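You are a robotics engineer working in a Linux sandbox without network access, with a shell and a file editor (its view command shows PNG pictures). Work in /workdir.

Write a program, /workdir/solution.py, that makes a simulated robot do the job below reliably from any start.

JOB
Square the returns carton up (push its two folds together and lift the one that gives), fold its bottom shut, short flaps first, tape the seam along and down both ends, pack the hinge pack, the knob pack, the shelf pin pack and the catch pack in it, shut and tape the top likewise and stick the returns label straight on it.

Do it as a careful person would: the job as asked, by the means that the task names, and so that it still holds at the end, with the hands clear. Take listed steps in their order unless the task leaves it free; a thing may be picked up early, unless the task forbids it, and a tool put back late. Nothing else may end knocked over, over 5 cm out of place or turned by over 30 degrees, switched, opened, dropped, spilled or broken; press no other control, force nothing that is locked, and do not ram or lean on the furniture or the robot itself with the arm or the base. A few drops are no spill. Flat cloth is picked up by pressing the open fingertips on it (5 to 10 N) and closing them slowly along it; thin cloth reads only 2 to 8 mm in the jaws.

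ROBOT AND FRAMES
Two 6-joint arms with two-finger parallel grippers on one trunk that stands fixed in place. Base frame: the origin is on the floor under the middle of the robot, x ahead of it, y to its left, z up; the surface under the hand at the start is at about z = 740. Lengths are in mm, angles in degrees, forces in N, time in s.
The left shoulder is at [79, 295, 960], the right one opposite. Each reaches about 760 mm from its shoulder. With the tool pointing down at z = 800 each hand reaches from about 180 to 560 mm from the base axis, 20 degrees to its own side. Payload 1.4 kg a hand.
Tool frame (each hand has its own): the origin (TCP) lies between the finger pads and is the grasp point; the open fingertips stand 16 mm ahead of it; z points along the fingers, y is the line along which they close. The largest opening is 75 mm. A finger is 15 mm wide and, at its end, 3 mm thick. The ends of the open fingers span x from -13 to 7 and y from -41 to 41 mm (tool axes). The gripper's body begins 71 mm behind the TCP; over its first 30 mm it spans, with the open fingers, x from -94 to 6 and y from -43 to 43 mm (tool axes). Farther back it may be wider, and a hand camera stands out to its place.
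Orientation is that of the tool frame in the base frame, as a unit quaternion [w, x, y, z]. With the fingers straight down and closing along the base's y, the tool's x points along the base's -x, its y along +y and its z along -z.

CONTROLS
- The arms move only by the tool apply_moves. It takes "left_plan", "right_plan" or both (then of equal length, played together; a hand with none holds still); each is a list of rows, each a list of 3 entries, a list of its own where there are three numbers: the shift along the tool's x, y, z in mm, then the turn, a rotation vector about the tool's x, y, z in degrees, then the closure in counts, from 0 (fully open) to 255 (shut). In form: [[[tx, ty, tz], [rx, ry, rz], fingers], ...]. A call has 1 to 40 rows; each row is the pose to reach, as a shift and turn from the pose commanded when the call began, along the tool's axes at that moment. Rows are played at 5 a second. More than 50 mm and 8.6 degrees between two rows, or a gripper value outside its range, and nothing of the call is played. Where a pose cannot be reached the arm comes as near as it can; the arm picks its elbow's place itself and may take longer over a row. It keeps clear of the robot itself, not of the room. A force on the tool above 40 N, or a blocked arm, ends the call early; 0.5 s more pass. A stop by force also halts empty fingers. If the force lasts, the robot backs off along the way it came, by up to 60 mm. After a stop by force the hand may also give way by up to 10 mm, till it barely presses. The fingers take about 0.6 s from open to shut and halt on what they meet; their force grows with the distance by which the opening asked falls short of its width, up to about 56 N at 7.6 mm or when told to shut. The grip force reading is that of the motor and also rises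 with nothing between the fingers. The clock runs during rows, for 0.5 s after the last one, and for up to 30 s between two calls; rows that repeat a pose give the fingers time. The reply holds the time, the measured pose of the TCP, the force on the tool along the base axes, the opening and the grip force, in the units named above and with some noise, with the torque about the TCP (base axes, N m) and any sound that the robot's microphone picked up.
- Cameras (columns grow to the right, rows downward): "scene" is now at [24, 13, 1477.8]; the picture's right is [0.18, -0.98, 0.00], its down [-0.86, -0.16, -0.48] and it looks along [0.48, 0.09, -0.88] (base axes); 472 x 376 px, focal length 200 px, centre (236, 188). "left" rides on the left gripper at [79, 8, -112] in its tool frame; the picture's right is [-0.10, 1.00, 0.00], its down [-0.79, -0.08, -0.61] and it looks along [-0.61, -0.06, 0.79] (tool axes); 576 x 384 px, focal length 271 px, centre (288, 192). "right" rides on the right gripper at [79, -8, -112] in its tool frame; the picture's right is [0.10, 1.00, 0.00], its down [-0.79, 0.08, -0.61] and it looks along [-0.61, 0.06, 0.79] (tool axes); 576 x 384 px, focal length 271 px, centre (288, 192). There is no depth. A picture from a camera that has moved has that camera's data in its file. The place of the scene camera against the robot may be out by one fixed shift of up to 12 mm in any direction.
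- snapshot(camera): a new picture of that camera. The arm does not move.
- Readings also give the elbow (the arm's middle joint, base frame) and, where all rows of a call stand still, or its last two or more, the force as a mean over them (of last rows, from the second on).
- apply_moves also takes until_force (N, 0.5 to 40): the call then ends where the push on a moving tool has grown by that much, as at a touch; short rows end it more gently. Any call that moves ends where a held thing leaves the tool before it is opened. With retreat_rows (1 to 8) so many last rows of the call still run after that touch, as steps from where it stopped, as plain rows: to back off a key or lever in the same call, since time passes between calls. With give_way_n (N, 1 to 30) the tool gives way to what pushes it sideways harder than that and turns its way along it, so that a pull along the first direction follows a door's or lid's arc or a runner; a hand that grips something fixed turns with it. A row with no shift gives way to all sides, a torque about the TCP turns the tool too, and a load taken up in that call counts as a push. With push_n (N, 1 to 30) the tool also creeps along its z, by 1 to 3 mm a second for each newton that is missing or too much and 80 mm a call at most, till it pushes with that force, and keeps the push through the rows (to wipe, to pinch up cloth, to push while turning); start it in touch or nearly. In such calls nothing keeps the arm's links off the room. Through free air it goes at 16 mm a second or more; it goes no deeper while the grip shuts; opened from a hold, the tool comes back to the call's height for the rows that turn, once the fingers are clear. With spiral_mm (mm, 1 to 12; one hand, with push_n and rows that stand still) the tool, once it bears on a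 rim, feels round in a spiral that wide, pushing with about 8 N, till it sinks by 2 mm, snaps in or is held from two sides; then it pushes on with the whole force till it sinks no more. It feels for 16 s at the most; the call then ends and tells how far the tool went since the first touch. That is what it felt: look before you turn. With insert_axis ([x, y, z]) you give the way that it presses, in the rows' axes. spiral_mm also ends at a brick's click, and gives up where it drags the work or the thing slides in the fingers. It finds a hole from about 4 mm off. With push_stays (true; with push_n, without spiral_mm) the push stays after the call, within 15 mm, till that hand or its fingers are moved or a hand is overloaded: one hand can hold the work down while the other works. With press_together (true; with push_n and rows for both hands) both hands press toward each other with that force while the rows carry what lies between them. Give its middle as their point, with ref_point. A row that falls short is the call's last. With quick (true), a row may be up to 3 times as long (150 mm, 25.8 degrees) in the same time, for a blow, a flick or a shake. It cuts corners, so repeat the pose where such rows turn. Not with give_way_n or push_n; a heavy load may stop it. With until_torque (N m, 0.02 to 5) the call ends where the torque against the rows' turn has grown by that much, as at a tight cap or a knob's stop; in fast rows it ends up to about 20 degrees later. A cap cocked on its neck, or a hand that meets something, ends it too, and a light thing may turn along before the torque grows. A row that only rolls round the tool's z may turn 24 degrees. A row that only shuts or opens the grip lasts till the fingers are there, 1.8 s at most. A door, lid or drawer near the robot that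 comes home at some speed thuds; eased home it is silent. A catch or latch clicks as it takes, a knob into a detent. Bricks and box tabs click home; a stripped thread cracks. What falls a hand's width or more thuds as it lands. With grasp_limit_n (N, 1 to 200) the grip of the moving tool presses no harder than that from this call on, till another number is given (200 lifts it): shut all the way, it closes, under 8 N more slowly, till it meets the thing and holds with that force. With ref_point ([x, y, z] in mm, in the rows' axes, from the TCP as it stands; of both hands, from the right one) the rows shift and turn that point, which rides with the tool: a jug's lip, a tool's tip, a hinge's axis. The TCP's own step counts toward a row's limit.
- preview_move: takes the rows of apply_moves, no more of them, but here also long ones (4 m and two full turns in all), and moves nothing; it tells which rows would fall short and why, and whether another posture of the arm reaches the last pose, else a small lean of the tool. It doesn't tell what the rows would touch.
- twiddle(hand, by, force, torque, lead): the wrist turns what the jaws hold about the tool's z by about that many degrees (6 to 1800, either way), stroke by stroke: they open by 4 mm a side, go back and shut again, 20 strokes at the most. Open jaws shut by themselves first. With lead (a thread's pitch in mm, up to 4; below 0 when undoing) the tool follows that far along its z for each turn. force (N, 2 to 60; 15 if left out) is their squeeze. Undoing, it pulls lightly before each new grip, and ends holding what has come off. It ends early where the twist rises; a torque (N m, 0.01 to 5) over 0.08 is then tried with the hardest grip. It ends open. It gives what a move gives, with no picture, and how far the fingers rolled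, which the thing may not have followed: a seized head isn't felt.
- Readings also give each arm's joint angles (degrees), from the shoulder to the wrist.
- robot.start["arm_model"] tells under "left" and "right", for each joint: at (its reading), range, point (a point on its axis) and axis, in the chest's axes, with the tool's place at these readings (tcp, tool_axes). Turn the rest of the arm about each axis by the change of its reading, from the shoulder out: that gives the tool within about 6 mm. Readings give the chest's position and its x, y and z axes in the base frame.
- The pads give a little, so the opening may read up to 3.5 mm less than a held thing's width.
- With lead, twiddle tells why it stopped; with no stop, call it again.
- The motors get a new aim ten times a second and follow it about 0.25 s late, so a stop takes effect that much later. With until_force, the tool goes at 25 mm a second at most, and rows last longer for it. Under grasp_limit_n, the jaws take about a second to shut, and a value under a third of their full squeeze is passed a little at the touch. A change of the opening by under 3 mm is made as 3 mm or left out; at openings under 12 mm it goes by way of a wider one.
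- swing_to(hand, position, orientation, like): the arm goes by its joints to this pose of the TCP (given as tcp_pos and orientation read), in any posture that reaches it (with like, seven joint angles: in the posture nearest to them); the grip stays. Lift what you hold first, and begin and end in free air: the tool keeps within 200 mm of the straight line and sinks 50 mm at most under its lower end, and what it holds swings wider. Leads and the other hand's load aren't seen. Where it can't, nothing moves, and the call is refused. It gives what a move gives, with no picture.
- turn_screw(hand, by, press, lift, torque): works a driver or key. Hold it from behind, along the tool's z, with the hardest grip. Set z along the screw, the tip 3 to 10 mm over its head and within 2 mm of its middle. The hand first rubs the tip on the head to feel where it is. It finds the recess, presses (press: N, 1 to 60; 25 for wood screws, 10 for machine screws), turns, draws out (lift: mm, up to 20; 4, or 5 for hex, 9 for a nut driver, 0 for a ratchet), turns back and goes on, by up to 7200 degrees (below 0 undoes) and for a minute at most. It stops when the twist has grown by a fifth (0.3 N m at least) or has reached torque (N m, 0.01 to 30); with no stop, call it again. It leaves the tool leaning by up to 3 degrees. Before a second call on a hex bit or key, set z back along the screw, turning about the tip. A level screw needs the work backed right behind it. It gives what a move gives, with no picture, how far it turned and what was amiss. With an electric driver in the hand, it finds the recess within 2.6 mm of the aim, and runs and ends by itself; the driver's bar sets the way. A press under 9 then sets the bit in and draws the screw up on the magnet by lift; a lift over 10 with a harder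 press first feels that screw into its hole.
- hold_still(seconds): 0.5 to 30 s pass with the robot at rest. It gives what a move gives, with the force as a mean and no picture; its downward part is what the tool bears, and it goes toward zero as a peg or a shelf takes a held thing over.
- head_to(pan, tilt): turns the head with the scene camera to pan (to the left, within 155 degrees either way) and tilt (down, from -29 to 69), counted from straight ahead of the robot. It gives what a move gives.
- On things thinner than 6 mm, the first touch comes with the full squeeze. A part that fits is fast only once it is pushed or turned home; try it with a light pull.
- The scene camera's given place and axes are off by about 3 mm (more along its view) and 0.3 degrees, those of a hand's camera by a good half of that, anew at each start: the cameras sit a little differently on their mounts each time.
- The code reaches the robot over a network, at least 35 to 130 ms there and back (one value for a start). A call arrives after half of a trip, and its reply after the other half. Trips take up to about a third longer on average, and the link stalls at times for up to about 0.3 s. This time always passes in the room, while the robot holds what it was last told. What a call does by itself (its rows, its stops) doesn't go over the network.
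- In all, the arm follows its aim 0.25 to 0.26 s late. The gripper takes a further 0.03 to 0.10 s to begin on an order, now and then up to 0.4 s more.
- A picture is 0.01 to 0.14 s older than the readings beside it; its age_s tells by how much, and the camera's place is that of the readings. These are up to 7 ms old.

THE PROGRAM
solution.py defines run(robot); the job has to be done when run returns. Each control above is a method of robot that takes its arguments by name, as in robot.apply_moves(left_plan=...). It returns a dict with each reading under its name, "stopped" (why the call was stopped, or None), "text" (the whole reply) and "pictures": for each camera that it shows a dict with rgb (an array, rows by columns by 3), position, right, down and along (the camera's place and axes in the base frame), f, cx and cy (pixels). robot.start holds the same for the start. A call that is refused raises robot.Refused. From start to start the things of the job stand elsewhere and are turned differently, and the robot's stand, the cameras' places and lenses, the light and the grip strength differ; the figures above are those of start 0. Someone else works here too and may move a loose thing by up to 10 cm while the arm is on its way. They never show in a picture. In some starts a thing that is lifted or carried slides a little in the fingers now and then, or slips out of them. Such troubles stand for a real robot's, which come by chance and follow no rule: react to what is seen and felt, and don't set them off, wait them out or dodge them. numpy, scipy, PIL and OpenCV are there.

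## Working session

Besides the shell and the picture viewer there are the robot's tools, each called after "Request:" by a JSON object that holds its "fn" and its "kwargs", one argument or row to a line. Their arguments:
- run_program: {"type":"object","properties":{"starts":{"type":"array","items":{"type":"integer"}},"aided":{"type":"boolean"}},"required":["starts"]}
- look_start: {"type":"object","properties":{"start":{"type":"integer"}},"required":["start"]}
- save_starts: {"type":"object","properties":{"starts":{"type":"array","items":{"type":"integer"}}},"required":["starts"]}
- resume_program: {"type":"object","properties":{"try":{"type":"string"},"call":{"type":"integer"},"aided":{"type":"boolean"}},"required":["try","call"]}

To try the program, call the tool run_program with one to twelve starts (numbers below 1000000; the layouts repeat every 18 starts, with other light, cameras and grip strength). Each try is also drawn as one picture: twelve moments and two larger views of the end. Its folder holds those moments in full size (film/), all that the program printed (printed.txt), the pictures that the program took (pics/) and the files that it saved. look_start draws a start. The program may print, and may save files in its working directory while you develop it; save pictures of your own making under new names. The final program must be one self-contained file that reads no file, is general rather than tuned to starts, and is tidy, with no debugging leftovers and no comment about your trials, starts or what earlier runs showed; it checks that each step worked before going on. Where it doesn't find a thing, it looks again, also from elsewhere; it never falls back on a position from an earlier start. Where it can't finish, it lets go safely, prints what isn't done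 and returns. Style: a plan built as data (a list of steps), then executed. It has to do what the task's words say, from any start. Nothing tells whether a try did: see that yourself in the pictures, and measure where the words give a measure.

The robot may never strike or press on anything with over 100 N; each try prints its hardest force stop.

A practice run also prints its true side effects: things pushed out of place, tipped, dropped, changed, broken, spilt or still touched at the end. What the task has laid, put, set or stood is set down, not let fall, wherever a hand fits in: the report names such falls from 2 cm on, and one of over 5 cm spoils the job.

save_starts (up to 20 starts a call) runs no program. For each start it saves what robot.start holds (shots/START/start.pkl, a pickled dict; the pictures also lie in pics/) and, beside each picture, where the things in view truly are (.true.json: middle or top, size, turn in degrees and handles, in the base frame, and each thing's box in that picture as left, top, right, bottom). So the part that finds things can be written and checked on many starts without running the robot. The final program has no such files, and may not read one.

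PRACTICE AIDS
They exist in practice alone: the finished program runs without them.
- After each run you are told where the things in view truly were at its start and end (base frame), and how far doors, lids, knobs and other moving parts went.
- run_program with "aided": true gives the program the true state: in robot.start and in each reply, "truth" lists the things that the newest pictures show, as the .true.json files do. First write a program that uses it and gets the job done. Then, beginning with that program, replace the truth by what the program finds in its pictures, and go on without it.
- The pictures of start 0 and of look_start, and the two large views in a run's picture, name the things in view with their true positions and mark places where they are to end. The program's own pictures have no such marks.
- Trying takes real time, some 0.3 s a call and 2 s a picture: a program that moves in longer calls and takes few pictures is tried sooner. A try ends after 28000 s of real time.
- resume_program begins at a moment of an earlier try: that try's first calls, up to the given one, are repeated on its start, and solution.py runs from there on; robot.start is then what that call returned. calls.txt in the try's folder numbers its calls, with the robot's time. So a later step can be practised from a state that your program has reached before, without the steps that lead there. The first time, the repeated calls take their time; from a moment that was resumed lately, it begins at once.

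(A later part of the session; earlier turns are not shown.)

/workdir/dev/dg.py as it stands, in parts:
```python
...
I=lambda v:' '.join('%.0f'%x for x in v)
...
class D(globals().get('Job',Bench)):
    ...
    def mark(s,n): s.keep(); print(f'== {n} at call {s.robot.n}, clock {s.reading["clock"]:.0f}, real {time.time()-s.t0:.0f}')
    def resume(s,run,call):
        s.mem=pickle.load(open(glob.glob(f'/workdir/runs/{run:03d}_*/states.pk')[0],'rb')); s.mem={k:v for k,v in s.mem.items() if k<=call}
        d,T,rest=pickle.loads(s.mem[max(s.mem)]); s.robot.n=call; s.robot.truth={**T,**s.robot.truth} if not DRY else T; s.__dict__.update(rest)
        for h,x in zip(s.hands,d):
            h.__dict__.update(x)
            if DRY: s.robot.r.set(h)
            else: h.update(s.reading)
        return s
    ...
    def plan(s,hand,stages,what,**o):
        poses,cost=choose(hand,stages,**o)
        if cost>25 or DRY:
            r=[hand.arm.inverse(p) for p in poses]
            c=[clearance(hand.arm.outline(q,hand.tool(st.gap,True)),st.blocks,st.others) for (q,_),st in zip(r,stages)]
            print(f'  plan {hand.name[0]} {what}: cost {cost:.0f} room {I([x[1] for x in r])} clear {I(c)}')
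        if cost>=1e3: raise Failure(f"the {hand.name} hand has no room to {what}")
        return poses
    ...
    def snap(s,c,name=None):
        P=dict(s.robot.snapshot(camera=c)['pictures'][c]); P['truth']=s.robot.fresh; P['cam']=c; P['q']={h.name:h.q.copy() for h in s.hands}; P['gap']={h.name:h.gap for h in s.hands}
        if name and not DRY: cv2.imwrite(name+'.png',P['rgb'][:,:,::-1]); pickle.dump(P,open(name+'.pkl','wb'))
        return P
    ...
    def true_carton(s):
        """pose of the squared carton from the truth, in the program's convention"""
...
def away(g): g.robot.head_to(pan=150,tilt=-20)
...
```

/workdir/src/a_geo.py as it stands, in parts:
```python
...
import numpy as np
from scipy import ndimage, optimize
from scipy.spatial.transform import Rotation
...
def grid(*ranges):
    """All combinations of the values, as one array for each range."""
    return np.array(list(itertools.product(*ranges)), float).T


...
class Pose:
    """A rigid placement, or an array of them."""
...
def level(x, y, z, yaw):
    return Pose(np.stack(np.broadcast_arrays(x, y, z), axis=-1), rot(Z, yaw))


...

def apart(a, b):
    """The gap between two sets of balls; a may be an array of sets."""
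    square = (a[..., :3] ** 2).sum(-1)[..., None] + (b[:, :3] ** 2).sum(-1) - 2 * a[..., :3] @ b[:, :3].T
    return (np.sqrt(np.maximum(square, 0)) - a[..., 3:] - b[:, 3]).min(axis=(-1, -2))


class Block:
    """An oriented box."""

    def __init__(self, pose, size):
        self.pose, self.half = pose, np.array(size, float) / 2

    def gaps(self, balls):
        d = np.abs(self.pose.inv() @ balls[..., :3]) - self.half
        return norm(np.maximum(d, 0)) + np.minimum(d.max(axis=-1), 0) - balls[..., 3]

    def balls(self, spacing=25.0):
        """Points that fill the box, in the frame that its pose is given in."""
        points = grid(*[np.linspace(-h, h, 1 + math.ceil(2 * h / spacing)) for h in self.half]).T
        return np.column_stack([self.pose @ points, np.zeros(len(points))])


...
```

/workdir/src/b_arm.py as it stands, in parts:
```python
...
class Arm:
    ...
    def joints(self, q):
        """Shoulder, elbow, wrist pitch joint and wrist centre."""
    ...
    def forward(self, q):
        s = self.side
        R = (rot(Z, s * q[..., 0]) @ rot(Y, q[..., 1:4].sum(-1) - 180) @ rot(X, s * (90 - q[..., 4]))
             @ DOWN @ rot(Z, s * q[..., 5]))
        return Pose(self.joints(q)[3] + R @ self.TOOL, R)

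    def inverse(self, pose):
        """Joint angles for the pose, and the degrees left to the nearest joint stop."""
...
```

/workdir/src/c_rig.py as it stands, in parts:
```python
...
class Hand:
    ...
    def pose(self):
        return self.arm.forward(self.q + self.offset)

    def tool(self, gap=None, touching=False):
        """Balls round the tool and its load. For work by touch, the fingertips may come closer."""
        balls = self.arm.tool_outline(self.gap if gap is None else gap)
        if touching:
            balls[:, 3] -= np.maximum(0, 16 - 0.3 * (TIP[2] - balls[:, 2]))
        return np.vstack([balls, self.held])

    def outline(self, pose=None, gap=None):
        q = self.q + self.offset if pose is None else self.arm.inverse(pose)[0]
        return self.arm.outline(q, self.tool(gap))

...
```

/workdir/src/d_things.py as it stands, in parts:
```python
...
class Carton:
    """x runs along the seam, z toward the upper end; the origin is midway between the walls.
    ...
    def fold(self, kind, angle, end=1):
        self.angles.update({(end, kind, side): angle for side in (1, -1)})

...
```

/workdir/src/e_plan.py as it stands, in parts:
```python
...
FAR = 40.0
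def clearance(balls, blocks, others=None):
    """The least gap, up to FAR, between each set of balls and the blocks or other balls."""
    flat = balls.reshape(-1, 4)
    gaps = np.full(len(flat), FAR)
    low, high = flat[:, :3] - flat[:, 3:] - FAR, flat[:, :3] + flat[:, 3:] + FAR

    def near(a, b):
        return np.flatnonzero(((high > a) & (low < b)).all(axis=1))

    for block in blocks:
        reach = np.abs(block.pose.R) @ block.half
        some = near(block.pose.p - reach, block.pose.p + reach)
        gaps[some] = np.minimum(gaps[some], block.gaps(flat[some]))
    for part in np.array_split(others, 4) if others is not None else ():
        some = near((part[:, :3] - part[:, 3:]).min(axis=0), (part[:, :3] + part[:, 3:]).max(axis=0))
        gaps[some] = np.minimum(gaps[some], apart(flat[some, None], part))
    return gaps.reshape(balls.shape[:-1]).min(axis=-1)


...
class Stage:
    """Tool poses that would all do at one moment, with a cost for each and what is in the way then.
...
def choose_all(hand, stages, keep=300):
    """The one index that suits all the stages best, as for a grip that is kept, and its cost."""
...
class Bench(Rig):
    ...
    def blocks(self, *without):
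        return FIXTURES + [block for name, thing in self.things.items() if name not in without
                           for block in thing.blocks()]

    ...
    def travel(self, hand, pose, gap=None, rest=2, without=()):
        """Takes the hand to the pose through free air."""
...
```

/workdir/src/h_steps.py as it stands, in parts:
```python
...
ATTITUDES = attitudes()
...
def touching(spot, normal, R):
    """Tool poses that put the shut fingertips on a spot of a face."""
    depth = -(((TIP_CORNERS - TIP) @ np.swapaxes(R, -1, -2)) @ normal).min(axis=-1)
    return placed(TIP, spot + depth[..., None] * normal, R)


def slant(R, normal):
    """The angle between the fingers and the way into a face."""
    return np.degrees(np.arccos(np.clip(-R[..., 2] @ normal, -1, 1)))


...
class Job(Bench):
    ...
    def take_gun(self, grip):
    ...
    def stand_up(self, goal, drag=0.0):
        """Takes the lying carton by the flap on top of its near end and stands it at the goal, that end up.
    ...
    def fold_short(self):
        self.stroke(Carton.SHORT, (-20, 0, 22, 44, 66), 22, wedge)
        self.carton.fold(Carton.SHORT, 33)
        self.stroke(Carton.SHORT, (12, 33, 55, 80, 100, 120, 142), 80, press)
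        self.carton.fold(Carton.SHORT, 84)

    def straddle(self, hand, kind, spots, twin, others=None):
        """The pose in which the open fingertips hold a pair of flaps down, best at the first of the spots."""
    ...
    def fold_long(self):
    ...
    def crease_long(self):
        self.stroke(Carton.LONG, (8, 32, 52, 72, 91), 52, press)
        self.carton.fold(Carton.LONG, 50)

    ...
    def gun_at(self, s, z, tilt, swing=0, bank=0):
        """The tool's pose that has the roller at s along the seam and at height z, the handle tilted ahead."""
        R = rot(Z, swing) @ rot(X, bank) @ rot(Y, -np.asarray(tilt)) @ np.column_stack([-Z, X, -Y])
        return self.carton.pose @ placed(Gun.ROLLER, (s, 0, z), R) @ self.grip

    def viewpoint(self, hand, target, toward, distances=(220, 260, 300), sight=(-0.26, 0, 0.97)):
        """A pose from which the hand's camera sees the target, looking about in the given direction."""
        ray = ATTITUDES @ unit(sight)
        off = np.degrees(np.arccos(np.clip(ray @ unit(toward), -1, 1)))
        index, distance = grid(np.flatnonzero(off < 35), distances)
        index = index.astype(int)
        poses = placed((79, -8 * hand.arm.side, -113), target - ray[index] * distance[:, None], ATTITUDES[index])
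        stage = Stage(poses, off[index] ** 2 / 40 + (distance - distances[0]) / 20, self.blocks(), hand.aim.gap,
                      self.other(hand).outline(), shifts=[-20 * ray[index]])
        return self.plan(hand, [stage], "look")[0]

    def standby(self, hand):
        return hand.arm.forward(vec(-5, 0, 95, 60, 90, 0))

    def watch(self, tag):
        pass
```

View /workdir/v/b.png

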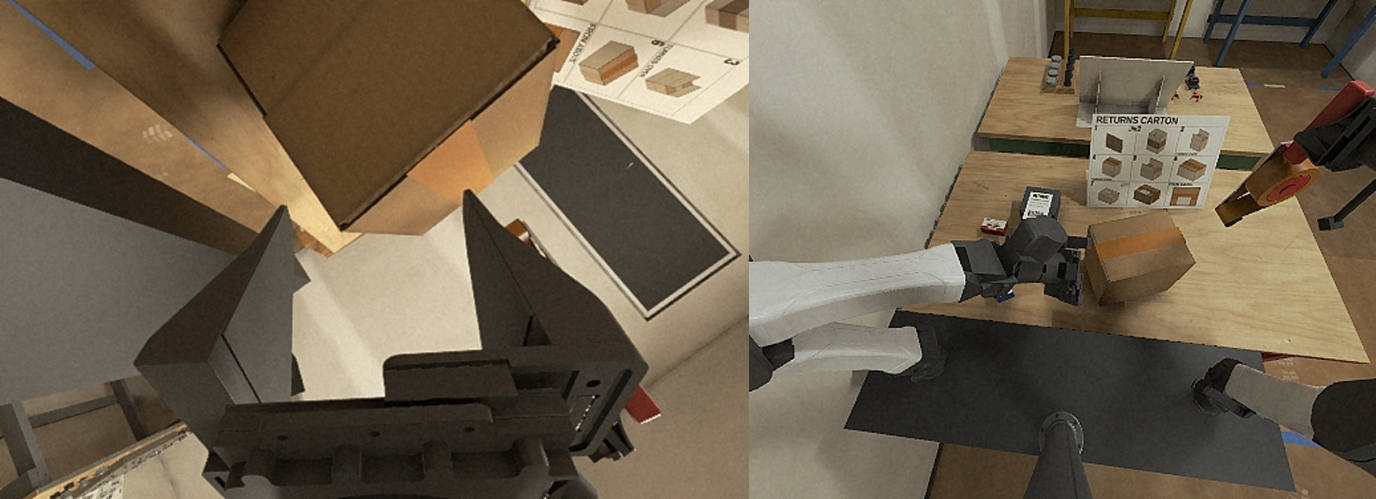

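```bash
cd /workdir; cat > dev/srch6.py <<'E'
import os; os.environ['DRY']='1'; os.environ['OMP_NUM_THREADS']='1'
from dg import *
import builtins; print=builtins.print
sys.path.insert(0,'/workdir'); from importlib.machinery import SourceFileLoader
Dry=SourceFileLoader('drm','/workdir/dr').load_module().Dry
g=D(Dry(5),5).resume(60,189); L,R=g.hands; c=g.carton; c.fold(1,90)
def setgrip(u,t): g.grip=Pose((u,-18.5,-2),rot(Y,t)@rot(Z,180)@DOWN); R.held=g.gun.balls(g.grip.inv())[::2]
def path(b): return [(145,-10,2,0,0),(126,51,2,0,0),(30,67,5,0,0),(-30,67,40,0,0),(-85,67,70,0,0),(-126,51,75,0,b/2),(-126,-5,75,0,b)]
def right(P,b):
    c.pose=P; qs=[R.arm.inverse(g.gun_at(*a)) for a in path(b)]
    balls=np.array([R.arm.outline(q,R.tool()) for q,_ in qs])
    return min(r for _,r in qs),clearance(balls,FIXTURES).min(),balls
A=ATTITUDES[slant(ATTITUDES,Z)<46]
def left(P,balls):
    out=[]
    for x,y in ((-50,55),(0,55),(0,0),(50,0)):
        poses=P@touching(vec(x,y,55),Z,A)
        q,r=L.arm.inverse(poses); ok=np.argsort(-r)[:150]; ok=ok[r[ok]>8]
        if not len(ok): out.append('   -  '); continue
        b=L.arm.outline(q[ok],L.tool(0,True))
        k=clearance(b,FIXTURES,np.vstack(balls[4:]))
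        i=np.argmax(np.minimum(k,r[ok])); out.append('%3.0f/%2.0f'%(k[i],r[ok][i]))
    return ' '.join(out)
if __name__=='__main__':
  for u,t in ((-52,-5),(-52,-25),(-75,15)):
    setgrip(u,t); print('grip',u,t,'wrist in gun',I(g.grip@vec(-44,0,-166)),'cam',I(g.grip@vec(82,0,-120)))
    for x in (410,440):
      for y in (-200,-140,-80):
        print(x,y,' | '.join('%d: '%yaw+' '.join('%3.0f/%3.0f'%right(level(x,y,z,yaw),b)[:2] for z,b in ((874,0),(798,0),(798,-10))) for yaw in (-70,-80,-90,-100)))
E
cd dev; time python3 srch6.py
```

```text
grip -52 -5 wrist in gun -110 -18 160 cam 19 -19 125
410 -200 -70:  22/  6   9/-42  21/-15 | -80:  20/ 27  20/-22  20/ 22 | -90:  16/ 40  12/ 25  12/ 33 | -100:  11/ 40   7/ 36   7/ 33
410 -140 -70:  23/ -4  20/-42  24/-15 | -80:  18/ 17  17/-19  17/ 22 | -90:  13/ 38  10/ 23  10/ 33 | -100:   1/ 38   3/ 18 -39/ 16
410 -80 -70:  22/-10  22/-42  23/-15 | -80:  17/  9  16/-19  16/ 14 | -90: -23/ 17 -22/-21 -50/ 15 | -100: -96/ 18 -93/-10 -140/ 17
440 -200 -70:  23/ 23  10/-43  21/  3 | -80:  24/ 40  21/  3  25/ 33 | -90:  19/ 40  18/ 36  18/ 33 | -100:  14/ 40  11/ 36  11/ 33
440 -140 -70:  27/ 13  21/-41  28/  3 | -80:  21/ 31  21/  2  23/ 33 | -90:  16/ 40  16/ 36  16/ 33 | -100: -27/ 17 -26/ -9 -55/ 15
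440 -80 -70:  25/  4  25/-39  27/  3 | -80:  20/ 22  20/  1  20/ 28 | -90: -39/ 17 -38/-17 -63/ 13 | -100: -116/ 17 -114/ -8 -153/ 16
grip -52 -25 wrist in gun -162 -18 130 cam -28 -19 141
410 -200 -70:   7/  3   7/-28  11/ -4 | -80:   5/ 28   5/ 26   9/ 31 | -90: -97/ 32 -71/ 18 -66/ 22 | -100: -261/ 27 -232/ 15 -194/ 21
410 -140 -70:   6/ -5   6/-28  11/ -4 | -80: -65/ 21 -40/ 18 -55/ 22 | -90: -243/ 29 -213/ 16 -187/ 21 | -100: -392/ 25 -367/ 12 -328/ 20
410 -80 -70: -24/ -8   6/-28 -44/ -6 | -80: -193/ 15 -168/  5 -170/ 18 | -90: -386/ 26 -359/ 15 -319/ 20 | -100: -524/ 23 -500/ 10 -464/ 19
440 -200 -70:  10/ 18  10/ -7  14/ 18 | -80:   7/ 40   7/ 36  11/ 33 | -90: -65/ 32 -40/ 17 -62/ 22 | -100: -246/ 29 -215/ 16 -195/ 21
440 -140 -70:   9/  9   9/ -7  12/ 14 | -80: -33/ 31  -3/ 31 -51/ 21 | -90: -206/ 30 -181/ 17 -179/ 21 | -100: -397/ 26 -369/ 14 -329/ 20
440 -80 -70:   1/  4   8/ -7 -37/ 10 | -80: -153/ 26 -129/ 17 -162/ 21 | -90: -361/ 28 -331/ 16 -311/ 20 | -100: -538/ 24 -513/ 12 -472/ 19
grip -75 15 wrist in gun -75 -18 170 cam 35 -19 93
410 -200 -70:   5/ 13 -13/-40 -13/-22 | -80:  13/ 14 -14/-30 -14/ -5 | -90:  13/ 39 -13/ 12 -13/ 33 | -100:   8/ 40 -11/ 36 -11/ 33
410 -140 -70:  14/  3 -11/-40 -11/-22 | -80:  17/ 14 -12/-30 -12/ -2 | -90:  11/ 39 -12/ 10 -12/ 33 | -100:   8/ 40 -13/ 34 -13/ 33
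410 -80 -70:  19/ -6  -9/-40  -9/-22 | -80:  17/ 11 -10/-29 -10/ -0 | -90:  12/ 32 -12/  1 -12/ 33 | -100: -32/  9 -41/-25 -39/  0
440 -200 -70:   7/ 14  -9/-38  -9/-17 | -80:  15/ 24 -10/ -8 -10/ 17 | -90:  18/ 40 -11/ 33 -11/ 33 | -100:  12/ 40 -12/ 36 -12/ 33
440 -140 -70:  15/ 14  -8/-38  -8/-15 | -80:  19/ 26  -9/ -6  -9/ 20 | -90:  16/ 40 -11/ 30 -11/ 33 | -100:  12/ 40 -13/ 27 -13/ 33
440 -80 -70:  18/  9  -6/-38  -6/-14 | -80:  20/ 25  -8/ -7  -8/ 23 | -90:  17/ 40 -11/ 12 -11/ 32 | -100: -51/  9 -60/-20 -59/  1
real	0m2.117s
user	0m1.763s
sys	0m0.140s
```

```bash
cd /workdir/dev; python3 - <<'E'
from srch6 import *
setgrip(-52,-5)
for x in (410,435):
  for y in (-200,-160,-120):
    for yaw in (-78,-88):
      print(x,y,yaw,end=' ')
      for z in (874,798):
        P=level(x,y,z,yaw); r,k,b=right(P,-5); print('| R %3.0f/%3.0f L'%(r,k),left(P,b),end=' ')
      print()
E
```

```text
410 -200 -78 | R  22/ 26 L  -8/31 -34/14 -25/25 -60/13 | R  22/-10 L   4/34  -6/29  -0/40 -23/ 9 
410 -200 -88 | R  17/ 40 L -37/26 -53/ 9 -29/13 -50/17 | R  14/ 35 L  -2/22 -10/ 9   5/39 -13/17 
410 -160 -78 | R  20/ 18 L -14/14 -37/17 -25/27 -50/ 8 | R  19/ -8 L   2/57  -5/16   3/37  -7/ 8 
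410 -160 -88 | R  16/ 40 L -21/49 -31/22 -12/45 -26/15 | R  12/ 36 L   6/38   8/22  18/46   7/35 
410 -120 -78 | R  19/ 12 L -19/58 -26/15 -16/49 -27/22 | R  18/ -7 L  -1/28  -3/14   3/35  -2/22 
410 -120 -88 | R  14/ 32 L  -7/54 -11/35   3/24  -8/13 | R  11/ 34 L   9/48  16/20  22/60  20/52 
435 -200 -78 | R  25/ 40 L -14/33 -47/16 -36/26 -60/ 8 | R  25/  4 L   2/38 -12/15 -11/12 -35/ 9 
435 -200 -88 | R  20/ 40 L -41/34 -55/16 -33/12 -52/12 | R  18/ 36 L  -6/35 -19/23  -0/28 -18/15 
435 -160 -78 | R  23/ 31 L -16/21 -40/19 -33/19 -52/22 | R  23/  6 L   2/13  -5/15   6/44  -7/22 
435 -160 -88 | R  18/ 40 L -25/32 -34/21 -14/39 -32/13 | R  16/ 36 L   4/30   6/36  15/39   2/36 
435 -120 -78 | R  22/ 24 L -17/24 -32/12 -19/32 -29/20 | R  22/  8 L   2/52   8/12  14/53   4/20 
435 -120 -88 | R  17/ 40 L  -9/48 -16/18   0/26 -11/11 | R  16/ 36 L   9/41  16/18  22/54  20/43 
```

```bash
cd /workdir; cat > solution.py <<'E'
import sys; sys.path.insert(0,'/workdir/dev')
from dg import *
def run(robot):
    g=D(robot,5).resume(63,263); L,R=g.hands; c=g.carton
    g.travel(L,L.arm.forward(vec(0,-30,75,60,90,0)))
    at=g.grip.inv()@Gun.ROLLER
    def w(s,z,l,fs=0,fz=0,b=0): return Way(g.gun_at(s,z,l,0,b),0,c.pose.R@vec(fs,0,fz),at)
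    def rep(tag):
        G=g.true_gun(); P=g.true_carton(); print(g.robot.n,tag,'carton',I(c.pose.inv()@P.p),'dz %.0f'%(P.R[2,0]*224),'roller',I(P.inv()@(G@Gun.ROLLER)),'F',I(c.pose.R.T@R.force),'dq',np.round(R.arm.inverse(R.sent)[0]-R.q,1))
    g.travel(R,g.gun_at(160,-90,3))
    for k,a in enumerate([(135,-90,3),(118,-90,3),(100,-55,3),(80,-20,3),(200,-20,3),(260,-20,3)]):
        g.go(R,w(*a),step=8,turn=4,rest=2); rep(a)
    c.pose=g.true_carton()
    g.snap('right','l0'); g.snap('scene','s0'); g.mark('t')
    away(g)
E
./dr | cut -c1-170 | tail -3
```

```text
270 (200, -20, 3) carton 0 0 0 dz 0 roller 213 12 -6 F -1 -1 1 dq [-0.  0.  0. -0. -0. -0.]
271 (260, -20, 3) carton 0 0 0 dz 0 roller 274 10 -7 F -1 -1 1 dq [-0.  0.  0.  0. -0. -0.]
== t at call 273, clock 20, real 0
```

Request:
{"fn": "resume_program", "kwargs": {
  "try": "063_start5",
  "call": 263,
  "aided": true
}}

```text
start 5: the program ran to its end; ended at 405 s after 24 calls; force stops 0; side effects: rc gun is still touched; picture: runs/064_start5/film.png
truly, at the start (base frame, mm): returns carton middle [393.0, -97.0, 742.0], turned -90.0 degrees; hinge pack middle [292.0, 218.0, 760.0], turned 31.0 degrees; returns carton inside top [346.0, -97.0, 823.0], turned -90.0 degrees; knob pack middle [344.0, 339.0, 759.0], turned 170.0 degrees; shelf pin pack middle [500.0, 291.0, 755.0], turned 85.0 degrees; catch pack middle [422.0, 123.0, 757.0], turned 173.0 degrees; returns label middle [558.0, 144.0, 815.0], turned -94.0 degrees; returns carton left bottom flap middle [304.0, -67.0, 748.0], turned to 0.0 degrees (shut 90.0, open 0.0); returns carton front bottom flap middle [300.0, -97.0, 742.0], turned to 0.0 degrees (shut 90.0, open 0.0); returns carton left wall middle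 [394.0, -67.0, 748.0], turned to 2.0 degrees (shut 90.0, open 0.0); returns carton back bottom flap middle [299.0, -257.0, 751.0], turned to 0.0 degrees (shut 90.0, open 0.0); returns carton back wall middle [393.0, -257.0, 751.0], turned to 178.0 degrees (shut 90.0, open 0.0); returns carton left top flap middle [483.0, -67.0, 748.0], turned to 0.0 degrees (shut 90.0, open 0.0); returns carton front top flap middle [487.0, -97.0, 742.0], turned to 0.0 degrees (shut 90.0, open 0.0); returns carton back top flap middle [487.0, -257.0, 751.0], turned to 0.0 degrees (shut 90.0, open 0.0); label feeder middle [583.0, 142.0, 777.0], turned -94.0 degrees
truly, at the end (base frame, mm): red tape gun middle [472.0, -436.0, 987.0], turned -41.0 degrees; carton leaflet middle [745.0, -219.0, 873.0], turned -85.0 degrees
truly, parts that move: returns carton left bottom flap turns from 90 (shut) to 0 (open) degrees: 0 at the start, 0 to 90 on the way, 90 at the end; returns carton front bottom flap turns from 90 (shut) to 0 (open) degrees: 0 at the start, 0 to 90.3 on the way, 90.2 at the end; returns carton left wall turns from 90 (shut) to 0 (open) degrees: 2 at the start, 2 to 89.8 on the way, 89.8 at the end; returns carton back bottom flap turns from 90 (shut) to 0 (open) degrees: 0 at the start, 0 to 90.3 on the way, 90.2 at the end; returns carton back wall turns from 90 (shut) to 0 (open) degrees: 178 at the start, 90.2 to 178 on the way, 90.2 at the end; returns carton left top flap turns from 90 (shut) to 0 (open) degrees: 0 at the start, 0 to 1.3 on the way, 1.3 at the end; returns carton front top flap turns from 90 (shut) to 0 (open) degrees: 0 at the start, 0 to 0.9 on the way, 0.8 at the end; returns carton back top flap turns from 90 (shut) to 0 (open) degrees: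 0 at the start, 0 to 0 on the way, 0 at the end
```

```bash
cd /workdir; ./lg
```

```text
/workdir/runs/064_start5
268 (135, -90, 3) carton -0 3 0 dz 0 roller 130 -6 -100 F 2 2 -5 dq [-0.3 -0.1 -0.5 -4.5 -0.1 -0.4]
271 (118, -90, 3) carton -5 3 0 dz 0 roller 126 -1 -97 F 2 3 -5 dq [-0.1 -0.2 -0.2 -4.   0.  -0. ]
274 (100, -55, 3) carton -17 0 0 dz 0 roller 123 5 -62 F 1 1 -6 dq [ 0.3 -0.1 -0.7 -3.2  0.1  0.2]
277 (80, -20, 3) carton -38 -0 0 dz 0 roller 123 6 -28 F 1 1 -7 dq [-0.1 -0.4 -0.6 -3.2 -0.3  0.3]
280 (200, -20, 3) carton -38 -0 0 dz 0 roller 231 5 -27 F -3 -3 -4 dq [ 0.2 -0.  -0.1 -4.9 -0.4 -0.9]
   (walls unseen)
283 (260, -20, 3) carton 0 0 0 dz 0 roller 250 2 -29 F -3 -2 -5 dq [-0.1  0.  -0.9 -3.8 -1.  -1.2]
   (walls unseen)
== t at call 286, clock 401, real 38
```

```bash
cd /workdir/dev; cat > /tmp/s.py <<'E'
from srch6 import *
import srch6
setgrip(-52,-5)
A=ATTITUDES[slant(ATTITUDES,Z)<46]
SP=[(x,y) for x in (-60,-20,30) for y in (-40,0,45)]
def left(P,balls):
    best=(-99,)
    balls=np.vstack(balls[4:])
    for x,y in SP:
        poses=P@touching(vec(x,y,55),Z,A)
        q,r=L.arm.inverse(poses); ok=np.flatnonzero(r>15)
        ok=ok[np.argsort(-L.arm.joints(q[ok])[2][:,2])][:60]
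        if not len(ok): continue
        k=clearance(L.arm.outline(q[ok],L.tool(0,True)),FIXTURES,balls)
        i=np.argmax(k); best=max(best,(k[i],x,y,slant(A[ok[i]],Z)))
    return I(best)
for lam in (85,):
 srch6.path=lambda b:[(145,-10,2,0,0),(126,51,2,0,0),(30,67,5,0,0),(-30,67,40,0,0),(-85,67,lam,0,0),(-126,51,lam,0,b/2),(-126,-5,lam,0,b)]
 for x in (405,435):
  for y in (-130,-90,-50):
    for yaw in (-76,-82,-88):
      print(lam,x,y,yaw,end=' ')
      for z in (874,):
        P=level(x,y,z,yaw); r,k,b=right(P,-5); print('| R %3.0f/%3.0f L'%(r,k),left(P,b),end=' ')
      print()
E
time PYTHONPATH=. python3 /tmp/s.py
```

```text
Traceback (most recent call last):
  File "/tmp/s.py", line 1, in <module>
    from srch6 import *
  File "/workdir/dev/srch6.py", line 2, in <module>
    from dg import *
  File "/workdir/dev/dg.py", line 5, in <module>
    for _m in sorted(glob.glob('/workdir/src/?_*.py')): _last=importlib.import_module(os.path.basename(_m)[:-3]); globals().update({k:v for k,v in vars(_last).items() if not k.startswith('__')})
                                                              ~~~~~~~~~~~~~~~~~~~~~~~^^^^^^^^^^^^^^^^^^^^^^^^^^^
  File "/workdir/src/a_geo.py", line 6, in <module>
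    import cv2
ModuleNotFoundError: No module named 'cv2'

real	0m0.058s
user	0m0.049s
sys	0m0.004s
```

```bash
cd /workdir/dev; cp /tmp/s.py tmp1.py; time python3 tmp1.py
```

```text
85 405 -130 -76 | R  19/  3 L -5 -60 -40 30 
85 405 -130 -82 | R  16/ 16 L 14 -60 -40 30 
85 405 -130 -88 | R  13/ 30 L 37 -20 -40 30 
85 405 -90 -76 | R  18/ -1 L -12 -60 -40 30 
85 405 -90 -82 | R  15/ 12 L 14 -60 -40 30 
85 405 -90 -88 | R  -9/ 21 L 38 -20 -40 30 
85 405 -50 -76 | R  17/ -4 L -14 -60 -40 30 
85 405 -50 -82 | R -28/ 11 L 11 -60 -40 30 
85 405 -50 -88 | R -77/ 16 L 29 -20 -40 30 
85 435 -130 -76 | R  22/ 17 L 5 -60 -40 30 
85 435 -130 -82 | R  19/ 29 L 27 -20 -40 40 
85 435 -130 -88 | R  16/ 40 L 40 30 -40 40 
85 435 -90 -76 | R  21/ 11 L 10 -60 -40 30 
85 435 -90 -82 | R  18/ 26 L 30 -60 -40 30 
85 435 -90 -88 | R -27/ 15 L 40 30 -40 30 
85 435 -50 -76 | R  15/ 10 L 7 -60 -40 30 
85 435 -50 -82 | R -38/ 13 L 29 -60 -40 30 
85 435 -50 -88 | R -89/ 15 L 40 30 -40 30 
real	0m17.974s
user	0m13.868s
sys	0m3.880s
```

```bash
cd /workdir; python3 - <<'E'
s=open('src/h_steps.py').read()
s=s.replace("""    def viewpoint(self""","""    def roll(self, *stations, **options):
        \"\"\"Runs the roller through stations (s, z, tilt, push along the seam, push up).\"\"\"
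        at = self.grip.inv() @ Gun.ROLLER
        ways = [Way(self.gun_at(s, z, tilt), 0, self.carton.pose.R @ vec(along, 0, up), at)
                for s, z, tilt, along, up in stations]
        self.go(self.right, *ways, **{"step": 9, "turn": 4, "rest": 1, **options})

    def swept(self, *stations):
        return np.vstack([self.right.outline(self.gun_at(*station[:3])) for station in stations])

    def pin(self, others):
        \"\"\"The pose in which the left hand's shut fingers bear down on the shut carton.\"\"\"
        R = ATTITUDES[slant(ATTITUDES, Z) < 42]
        index, x, y = grid(range(len(R)), (-40, -5, 30), (-40, 0))
        R = R[index.astype(int)]
        poses = self.carton.pose @ touching(np.column_stack([x, y, 55 + 0 * x]), Z, R)
        stage = Stage(poses, slant(R, Z) ** 2 / 600, self.blocks(), 0, others, shifts=[Z * 25])
        return self.plan(self.left, [stage], "hold the carton", keep=600)[0]

    def tape(self):
        left, right, carton = self.left, self.right, self.carton
        twin = carton.at(carton.pose)
        twin.fold(Carton.LONG, 90)
        hold = self.straddle(left, Carton.LONG, [(x, 0) for x in (-70, -60, -80, -50)], twin, self.swept((30, 67, 3)))
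        self.travel(left, hold + Z * 70, 75)
        self.go(left, hold + Z * 40, Way(hold + Z * 15, push=-8 * Z, at=TIP), Way(hold, push=-18 * Z, at=TIP),
                step=8, rest=2)
        carton.fold(Carton.LONG, 90)
        self.watch("held")
        self.travel(right, self.gun_at(165, -14, 3))
        self.adjust()
        self.roll((140, -14, 3, 0, 0), (126, -14, 3, -7, 0), rest=2)
        self.roll((126, 42, 3, -7, 0), (122, 56, 3, -5, -3), (108, 65, 3, -1, -9), (40, 65, 3, 0, -10))
        self.watch("top")
        self.go(left, Way(hold), hold + Z * 50, step=12)
        self.travel(left, self.aside())
        self.roll((-10, 64, 30, 0, -9), (-50, 63, 60, 0, -8), (-80, 63, 84, 0, -8))
        self.watch("tilted")
        last = [(-106, 63, 85, 1, -8), (-121, 58, 85, 5, -4), (-126, 46, 85, 7, -1), (-126, -14, 85, 7, 0)]
        pin = self.pin(self.swept((-80, 67, 84), *last))
        self.travel(left, pin + Z * 25, 0)
        self.go(left, pin, Way(pin, push=-16 * Z, at=TIP), step=8, rest=1)
        self.watch("pinned")
        self.roll(*last, rest=2)
        self.watch("down")
        self.roll((-130, -14, 85, 0, 0))
        self.go(left, Way(pin), pin + Z * 25, step=12)
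        self.travel(left, self.aside())
        self.roll((-140, -14, 55, 0, 0), (-175, 10, 40, 0, 0), (-175, 100, 30, 0, 0), step=15, turn=6)
        self.watch("cut")

    def aside(self):
        return self.left.arm.forward(vec(0, -30, 75, 60, 90, 0))

    def adjust(self):
        pass

    def viewpoint(self""")
open('src/h_steps.py','w').write(s)
E
cat >> dev/dg.py <<'E'
def _adjust(s):
    s.carton.pose=s.true_carton(); s.fix_grip()
D.adjust=_adjust
def inspect(g,name,side=-1):
    c=g.carton; h=g.left if side<0 else g.right
    g.travel(h,g.viewpoint(h,c.pose@vec(114*side,0,20),c.pose.R@vec(-side,0,-.6))); g.snap(h.name,name)
E
grep -h "stand_up" -r runs/056_start5/*.py runs/055_start5/*.py 2>/dev/null | head; cat > solution.py <<'E'
import sys; sys.path.insert(0,'/workdir/dev')
from dg import *
def run(robot):
    g=D(robot,5).resume(52,37); L,R=g.hands; c=g.carton
    c.pose=g.true_carton()
    g.travel(R,g.standby(R))
    g.stand_up(level(430,-140,874,-87),26); c.pose=g.true_carton(); g.mark('up')
    g.fold_short(); c.pose=g.true_carton(); g.mark('short')
    g.travel(L,g.standby(L))
    g.fold_long(); c.pose=g.true_carton(); g.mark('long')
    g.crease_long(); c.pose=g.true_carton(); g.mark('creased')
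    g.travel(L,g.standby(L))
    g.take_gun(g.WORK_GRIP); g.mark('gun')
    g.tape(); g.mark('taped')
    away(g)
E
./dr | cut -c1-170
```

```text
    g.stand_up(level(385,-125,874,-72),26); g.watch('rel'); g.mark('stood')
    g.stand_up(level(385,-125,874,-72)); g.watch('rel'); g.mark('stood')
  grip l stand the carton up: cost 1117 room 12 9 18 25 45 41 31 42 40 33 32 clear -0 -1 18 7 3 -0 -0 -0 -0 0 40 z0 3 -9 -2 y0 5 0 8 q 54 17 159 -76 71 -63 .. 27 38 60 28
  grip r stand the carton up: cost 1834 room 1 -6 3 1 -0 5 -42 23 19 -5 -61 clear 15 3 39 34 32 31 27 25 25 29 35 z0 8 3 -5 y0 5 0 8 q 49 -24 174 -27 112 115 .. 11 54 14 Traceback (most recent call last):
  File "/workdir/./dr", line 24, in <module>
    os.chdir(tempfile.mkdtemp()); solution.run(Dry(int(sys.argv[1]) if len(sys.argv)>1 else 5))
                                  ~~~~~~~~~~~~^^^^^^^^^^^^^^^^^^^^^^^^^^^^^^^^^^^^^^^^^^^^^^^^^
  File "/workdir/solution.py", line 7, in run
    g.stand_up(level(430,-140,874,-87),26); c.pose=g.true_carton(); g.mark('up')
    ~~~~~~~~~~^^^^^^^^^^^^^^^^^^^^^^^^^^^^
  File "/workdir/src/h_steps.py", line 162, in stand_up
    hand, poses = self.plan_grip(stages, "stand the carton up")
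                  ~~~~~~~~~~~~~~^^^^^^^^^^^^^^^^^^^^^^^^^^^^^^^
  File "/workdir/dev/dg.py", line 72, in plan_grip
    return super().plan_grip(stages,what,hands)
           ~~~~~~~~~~~~~~~~~^^^^^^^^^^^^^^^^^^^
  File "/workdir/src/e_plan.py", line 145, in plan_grip
    raise Failure(f"no hand has room to {what}")
a_geo.Failure: no hand has room to stand the carton up
```

```bash
cd /workdir; ls runs/056_start5; cat runs/056_start5/*.py; head -12 runs/056_start5/log.txt | cut -c1-220; cat runs/052_start5/*.py; tail -4 runs/052_start5/log.txt | cut -c1-200
```

```text
calls.txt
film
film.png
log.txt
pics
printed.txt
solution.py
states.pk
import sys; sys.path.insert(0,'/workdir/dev')
from dg import *
def run(robot):
    g=D(robot,5).resume(53,49)
    g.carton.pose=Pose((408,-113,824),rot(Z,-91)@rot(X,90))
    g.carton.pose=g.true_carton()
    g.stand_up(level(385,-125,874,-72),26); g.watch('rel'); g.mark('stood')
    g.carton.pose=g.true_carton()
    g.fold_short(); g.mark('short')
    away(g)
  grip l stand the carton up: cost 56 room 30 28 34 42 64 45 40 59 66 56 43 clear 9 4 40 38 36 29 29 23 23 26 40 z0 4 -9 -3 y0 5 -0 8 q 63 20 143 -58 88 -62 .. 37 28 72 26 60 -19
  grip r stand the carton up: cost 1292 room -2 -7 1 7 0 7 -14 27 29 3 -26 clear 5 10 40 40 40 40 40 39 39 40 40 z0 8 5 -3 y0 4 -0 9 q 46 5 177 -72 105 107 .. 17 55 14 111 60 89
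   ## 54 pinched mid 394 -111 835 yaw -91 z -99 1 13 dz -0 lw 83.8 F -0 0 -1 | 0 -0 -1 bb=-21
   ## 56 up mid 401 -143 898 yaw -72 z -18 -6 98 dz -0 lw 83.8 F -4 3 -3 | 0 0 -0 bb=-10
   ## 58 down mid 383 -142 874 yaw -72 z 0 0 100 dz 0 lw 79.7 F 4 -2 5 | 0 -0 -1 bb=14
   ## 60 down mid 380 -131 874 yaw -71 z 0 0 100 dz 0 lw 87.6 F 4 -3 2 | 0 -1 -0 bb=14
   ## 62 down mid 385 -126 875 yaw -71 z -1 0 100 dz 1 lw 88.2 F -3 2 -0 | 0 0 0 
   ## 65 rel mid 386 -126 874 yaw -71 z 0 0 100 dz 0 lw 88.2 F -1 1 -1 | 1 0 0 
== stood at call 65, clock 124, real 37
  plan l fold the flaps: cost 68 room 19 15 16 7 16 clear 31 13 9 10 3
   ## 70 0 mid 386 -126 874 yaw -71 z 0 0 100 dz 0 lw 88.2 F -3 2 0 | 3 -3 -1 
   ## 72 22 mid 388 -125 874 yaw -71 z 0 0 100 dz 0 lw 87.5 F -0 3 3 | -1 -2 2 lb=16 rb=17
import sys; sys.path.insert(0,'/workdir/dev')
from dg import *
def run(robot):
    g=D(robot,5).resume(40,10)
    g.carton.__dict__.setdefault('lean',0.0); c=Carton(g.carton.pose); c.flat=True; g.things['carton']=c
    g.square(); g.watch('sq'); g.mark('squared')
    g.carton.pose=g.true_carton()
    g.stand_up(level(385,-125,874,-72)); g.watch('rel'); g.mark('stood')
    away(g)
   ## 37 sq mid 392 -109 824 yaw -91 z -100 1 0 dz 0 lw 88.4 F 0 0 -0 | -1 0 -1 
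== squared at call 37, clock 70, real 60
  grip l stand the carton up: cost 10 room 18 34 57 52 45 54 clear 17 33 32 29 29 27 z0 5 -9 -1 y0 3 -0 10 q 69 21 148 -70 98 -74 .. 36 29 83 14 59 -18
  grip r stand the carton up: cost 1178 room -5 9 3 12 -18 1 clear 34 30 29 27 27 25 z0 7 6 -2 y0 3 -0 10 q 40 -1 180 -76 90 101 .. 14 45 53 87 50 85
```

```bash
cd /workdir; sed -i 's/resume(52,37)/resume(53,49)/; s/^    c.pose=g.true_carton()$/    c.pose=Pose((408,-113,824),rot(Z,-91)@rot(X,90)); c.pose=g.true_carton()/' solution.py; ./dr | cut -c1-170
```

```text
  grip l stand the carton up: cost 1108 room 15 11 20 28 48 41 31 42 40 33 32 clear -0 8 18 7 3 -0 -0 -0 -0 0 40 z0 3 -9 -2 y0 5 -0 8 q 50 18 157 -73 67 -64 .. 27 38 60 2
  grip r stand the carton up: cost 1404 room -4 -11 2 16 37 2 -33 21 28 2 -35 clear 9 4 40 38 36 30 27 22 22 27 39 z0 4 9 -3 y0 -5 0 -8 q 20 -16 179 -53 49 -75 .. 3 57 14Traceback (most recent call last):
  File "/workdir/./dr", line 24, in <module>
    os.chdir(tempfile.mkdtemp()); solution.run(Dry(int(sys.argv[1]) if len(sys.argv)>1 else 5))
                                  ~~~~~~~~~~~~^^^^^^^^^^^^^^^^^^^^^^^^^^^^^^^^^^^^^^^^^^^^^^^^^
  File "/workdir/solution.py", line 7, in run
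    g.stand_up(level(430,-140,874,-87),26); c.pose=g.true_carton(); g.mark('up')
    ~~~~~~~~~~^^^^^^^^^^^^^^^^^^^^^^^^^^^^
  File "/workdir/src/h_steps.py", line 162, in stand_up
    hand, poses = self.plan_grip(stages, "stand the carton up")
                  ~~~~~~~~~~~~~~^^^^^^^^^^^^^^^^^^^^^^^^^^^^^^^
  File "/workdir/dev/dg.py", line 72, in plan_grip
    return super().plan_grip(stages,what,hands)
           ~~~~~~~~~~~~~~~~~^^^^^^^^^^^^^^^^^^^
  File "/workdir/src/e_plan.py", line 145, in plan_grip
    raise Failure(f"no hand has room to {what}")
a_geo.Failure: no hand has room to stand the carton up
```

```bash
cd /workdir/dev; cat > tmp1.py <<'E'
from srch6 import *
g=D(Dry(5),5).resume(53,49); c=g.carton
class Done(Exception): pass
def pg(stages,what,hands=None):
    i,cost=choose_all(g.left,stages); raise Done(cost)
g.plan_grip=pg
for k in list(g.things):
    if k not in('carton',): g.things.pop(k)
for st in ((410,-113,-91),(440,-113,-91),(430,-60,-91),(420,-113,-105)):
  for x in (405,430):
    out=[]
    for y in (-100,-140):
      for yaw in (-80,-87):
        c.pose=Pose((*st[:2],824),rot(Z,st[2])@rot(X,90))
        try: g.stand_up(level(x,y,874,yaw),26)
        except Done as e: out.append('%d,%d: %4.0f'%(y,yaw,e.args[0]))
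    print(st,x,*out,sep='  ')
E
time python3 tmp1.py
```

```text
(410, -113, -91)  405  -100,-80:   50  -100,-87:   51  -140,-80:   51  -140,-87:   58
(410, -113, -91)  430  -100,-80:   51  -100,-87:   72  -140,-80:   54  -140,-87: 1108
(440, -113, -91)  405  -100,-80:   26  -100,-87:   29  -140,-80:   28  -140,-87:   44
(440, -113, -91)  430  -100,-80:   28  -100,-87:   57  -140,-80:   39  -140,-87: 1096
(430, -60, -91)  405  -100,-80:   31  -100,-87:   36  -140,-80:   35  -140,-87:   52
(430, -60, -91)  430  -100,-80:   35  -100,-87:   66  -140,-80:   48  -140,-87: 1119
(420, -113, -105)  405  -100,-80:   31  -100,-87:   36  -140,-80:   35  -140,-87:   44
(420, -113, -105)  430  -100,-80:   35  -100,-87:   57  -140,-80:   43  -140,-87: 1101
real	0m17.601s
user	0m16.193s
sys	0m1.350s
```

```bash
cd /workdir; sed -i 's/level(430,-140,874,-87)/level(420,-122,874,-85)/' solution.py; ./dr | cut -c1-170
```

```text
(no output)
```

```bash
cd /workdir; cat solution.py; ./dr; echo rc $?
```

```text
import sys; sys.path.insert(0,'/workdir/dev')
from dg import *
def run(robot):
    g=D(robot,5).resume(53,49); L,R=g.hands; c=g.carton
    c.pose=Pose((408,-113,824),rot(Z,-91)@rot(X,90)); c.pose=g.true_carton()
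    g.travel(R,g.standby(R))
    g.stand_up(level(420,-122,874,-85),26); c.pose=g.true_carton(); g.mark('up')
    g.fold_short(); c.pose=g.true_carton(); g.mark('short')
    g.travel(L,g.standby(L))
    g.fold_long(); c.pose=g.true_carton(); g.mark('long')
    g.crease_long(); c.pose=g.true_carton(); g.mark('creased')
    g.travel(L,g.standby(L))
    g.take_gun(g.WORK_GRIP); g.mark('gun')
    g.tape(); g.mark('taped')
    away(g)
rc 137bash:  7877 Killed                     ./dr
```

```bash
cd /workdir; python3 - <<'E'
s=open('src/e_plan.py').read()
a=s.index("    for part in np.array_split(others, 4)"); b=s.index("    return gaps.reshape(balls.shape[:-1])")
s=s[:a]+'''    sizes = np.digitize(others[:, 3], (3, 12, 20)) if others is not None else ()
    for part in [others[sizes == size] for size in set(sizes)]:
        some = near((part[:, :3] - part[:, 3:]).min(axis=0), (part[:, :3] + part[:, 3:]).max(axis=0))
        distance, nearest = spatial.cKDTree(part[:, :3]).query(flat[some, :3], distance_upper_bound=FAR + 90)
        gaps[some] = np.minimum(gaps[some], distance - part[nearest % len(part), 3] - flat[some, 3])
'''+s[b:]
open('src/e_plan.py','w').write(s)
s=open('src/a_geo.py').read()
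s=s.replace("from scipy import ndimage, optimize","from scipy import ndimage, optimize, spatial")
a=s.index("def apart(a, b):"); b=s.index("class Block:")
s=s[:a]+s[b:]
open('src/a_geo.py','w').write(s)
E
time ./dr | cut -c1-170
```

```text
  grip l stand the carton up: cost 60 room 26 21 28 37 60 30 13 48 52 33 14 clear 9 5 28 19 17 16 16 7 7 14 40 z0 4 -9 -3 y0 5 -0 8 q 60 16 149 -61 86 -63 .. 31 44 43 48 
  grip r stand the carton up: cost 1309 room -4 -11 2 16 37 5 -25 22 28 4 -27 clear 9 4 40 38 36 30 30 22 22 27 40 z0 4 9 -3 y0 -5 0 -8 q 20 -16 179 -53 49 -75 .. 6 57 14
== up at call 59, clock 26, real 4
  plan l fold the flaps: cost 33 room 13 19 14 10 11 clear 27 12 12 12 7
  plan r fold the flaps: cost 16 room 14 18 25 19 25 clear 27 11 11 10 8
  plan l fold the flaps: cost 32 room 52 54 47 42 45 50 35 clear 38 16 16 16 16 14 7
  plan r fold the flaps: cost 14 room 22 27 33 35 39 43 39 clear 38 16 16 16 16 16 14
== short at call 77, clock 69, real 9
  plan r hold the flaps down: cost 2 room 50 clear 16
  grip l fold a long flap: cost 7 room 26 21 32 38 29 16 37 31 clear 40 40 40 31 16 11 30 40 z0 1 -10 -2 y0 10 1 0 q 21 30 98 -16 28 -19 .. 20 14 129 -38 33 -51
  grip l fold a long flap: cost 2 room 38 30 29 22 18 16 24 17 clear 40 40 40 26 22 13 25 40 z0 1 -10 -2 y0 10 1 0 q 34 2 137 -33 40 -12 .. 19 14 125 -25 19 15
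  grip r fold a long flap: cost 1312 room -13 -22 -18 -24 -27 -31 -22 -30 clear 24 40 20 15 11 9 9 40 z0 -1 10 -2 y0 10 1 0 q -18 41 104 101 25 23 .. -23 52 87 118 35 50
== long at call 98, clock 114, real 14
  plan l fold the flaps: cost 15 room 17 17 19 17 18 clear 39 20 15 16 16
  plan r fold the flaps: cost 8 room 32 34 35 34 32 clear 40 23 16 16 14
== creased at call 105, clock 130, real 17
== gun at call 110, clock 147, real 18
  plan l hold the flaps down: cost 3 room 39 clear 39
   grip fix 0 -0 -0 -0 0 0
  plan l hold the carton: cost 1 room 30 clear 16
== taped at call 127, clock 210, real 20
real	0m21.355s
user	0m21.034s
sys	0m0.637s
```

```bash
cd /workdir; sed -i "s/^    away(g)/    c.pose=g.true_carton(); g.travel(R,g.gun_at(200,120,0)); inspect(g,'l0'); g.snap('scene','s0'); g.mark('seen'); away(g)/" solution.py; ./dr | tail -2
```

```text
  plan l look: cost 0 room 19 clear 40
== seen at call 131, clock 220, real 20
```

Request:
{"fn": "resume_program", "kwargs": {
  "try": "053_start5",
  "call": 49,
  "aided": true
}}

```text
start 5: the program crashed; ended at 317 s after 113 calls; force stops 0; side effects: rc gun is still touched; picture: runs/065_start5/film.png
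truly, at the start (base frame, mm): returns carton middle [393.0, -97.0, 742.0], turned -90.0 degrees; hinge pack middle [292.0, 218.0, 760.0], turned 31.0 degrees; returns carton inside top [346.0, -97.0, 823.0], turned -90.0 degrees; knob pack middle [344.0, 339.0, 759.0], turned 170.0 degrees; shelf pin pack middle [500.0, 291.0, 755.0], turned 85.0 degrees; catch pack middle [422.0, 123.0, 757.0], turned 173.0 degrees; returns label middle [558.0, 144.0, 815.0], turned -94.0 degrees; returns carton left bottom flap middle [304.0, -67.0, 748.0], turned to 0.0 degrees (shut 90.0, open 0.0); returns carton front bottom flap middle [300.0, -97.0, 742.0], turned to 0.0 degrees (shut 90.0, open 0.0); returns carton left wall middle [394.0, -67.0, 748.0], turned to 2.0 degrees (shut 90.0, open 0.0); returns carton back bottom flap middle [299.0, -257.0, 751.0], turned to 0.0 degrees (shut 90.0, open 0.0); returns carton back wall middle [393.0, -257.0, 751.0], turned to 178.0 degrees (shut 90.0, open 0.0); returns carton left top flap middle [483.0, -67.0, 748.0], turned to 0.0 degrees (shut 90.0, open 0.0); returns carton front top flap middle [487.0, -97.0, 742.0], turned to 0.0 degrees (shut 90.0, open 0.0); returns carton back top flap middle [487.0, -257.0, 751.0], turned to 0.0 degrees (shut 90.0, open 0.0); label feeder middle [583.0, 142.0, 777.0], turned -94.0 degrees
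truly, at the end (base frame, mm): returns carton middle [326.0, 86.0, 874.0], turned -89.0 degrees; hinge pack middle [292.0, 218.0, 760.0], turned 31.0 degrees; returns carton inside top [408.0, 88.0, 921.0], turned -89.0 degrees; knob pack middle [344.0, 339.0, 759.0], turned 170.0 degrees; shelf pin pack middle [500.0, 291.0, 755.0], turned 85.0 degrees; catch pack middle [424.0, 222.0, 757.0], turned 179.0 degrees; returns label middle [558.0, 144.0, 815.0], turned -94.0 degrees; returns carton left bottom flap middle [405.0, 156.0, 924.0], turned to 89.4 degrees (shut 90.0, open 0.0); returns carton front bottom flap middle [365.0, 87.0, 938.0], turned to 75.2 degrees (shut 90.0, open 0.0); red tape gun middle [384.0, 90.0, 999.0], turned -86.0 degrees; returns carton back bottom flap middle [457.0, 82.0, 952.0], turned to 53.0 degrees (shut 90.0, open 0.0); returns carton left wall middle [406.0, 196.0, 874.0], turned to 87.6 degrees (shut 90.0, open 0.0); returns carton back wall middle [490.0, 83.0, 874.0], turned to 92.4 degrees (shut 90.0, open 0.0); returns carton left top flap middle [406.0, 195.0, 784.0], turned to 1.3 degrees (shut 90.0, open 0.0); returns carton front top flap middle [326.0, 86.0, 780.0], turned to 0.3 degrees (shut 90.0, open 0.0); returns carton back top flap middle [489.0, 83.0, 780.0], turned to 0.6 degrees (shut 90.0, open 0.0)
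truly, parts that move: returns carton left bottom flap turns from 90 (shut) to 0 (open) degrees: 0 at the start, 0 to 143 on the way, 89.4 at the end; returns carton front bottom flap turns from 90 (shut) to 0 (open) degrees: 0 at the start, -1.4 to 90.3 on the way, 75.2 at the end; returns carton left wall turns from 90 (shut) to 0 (open) degrees: 2 at the start, 2 to 135 on the way, 87.6 at the end; returns carton back bottom flap turns from 90 (shut) to 0 (open) degrees: 0 at the start, -21.6 to 90.3 on the way, 53 at the end; returns carton back wall turns from 90 (shut) to 0 (open) degrees: 178 at the start, 45 to 178 on the way, 92.4 at the end; returns carton left top flap turns from 90 (shut) to 0 (open) degrees: 0 at the start, 0 to 2.5 on the way, 1.3 at the end; returns carton front top flap turns from 90 (shut) to 0 (open) degrees: 0 at the start, -1.1 to 3.8 on the way, 0.3 at the end; returns carton back top flap turns from 90 (shut) to 0 (open) degrees: 0 at the start, -0.2 to 2.7 on the way, 0.6 at the end
stopped
```

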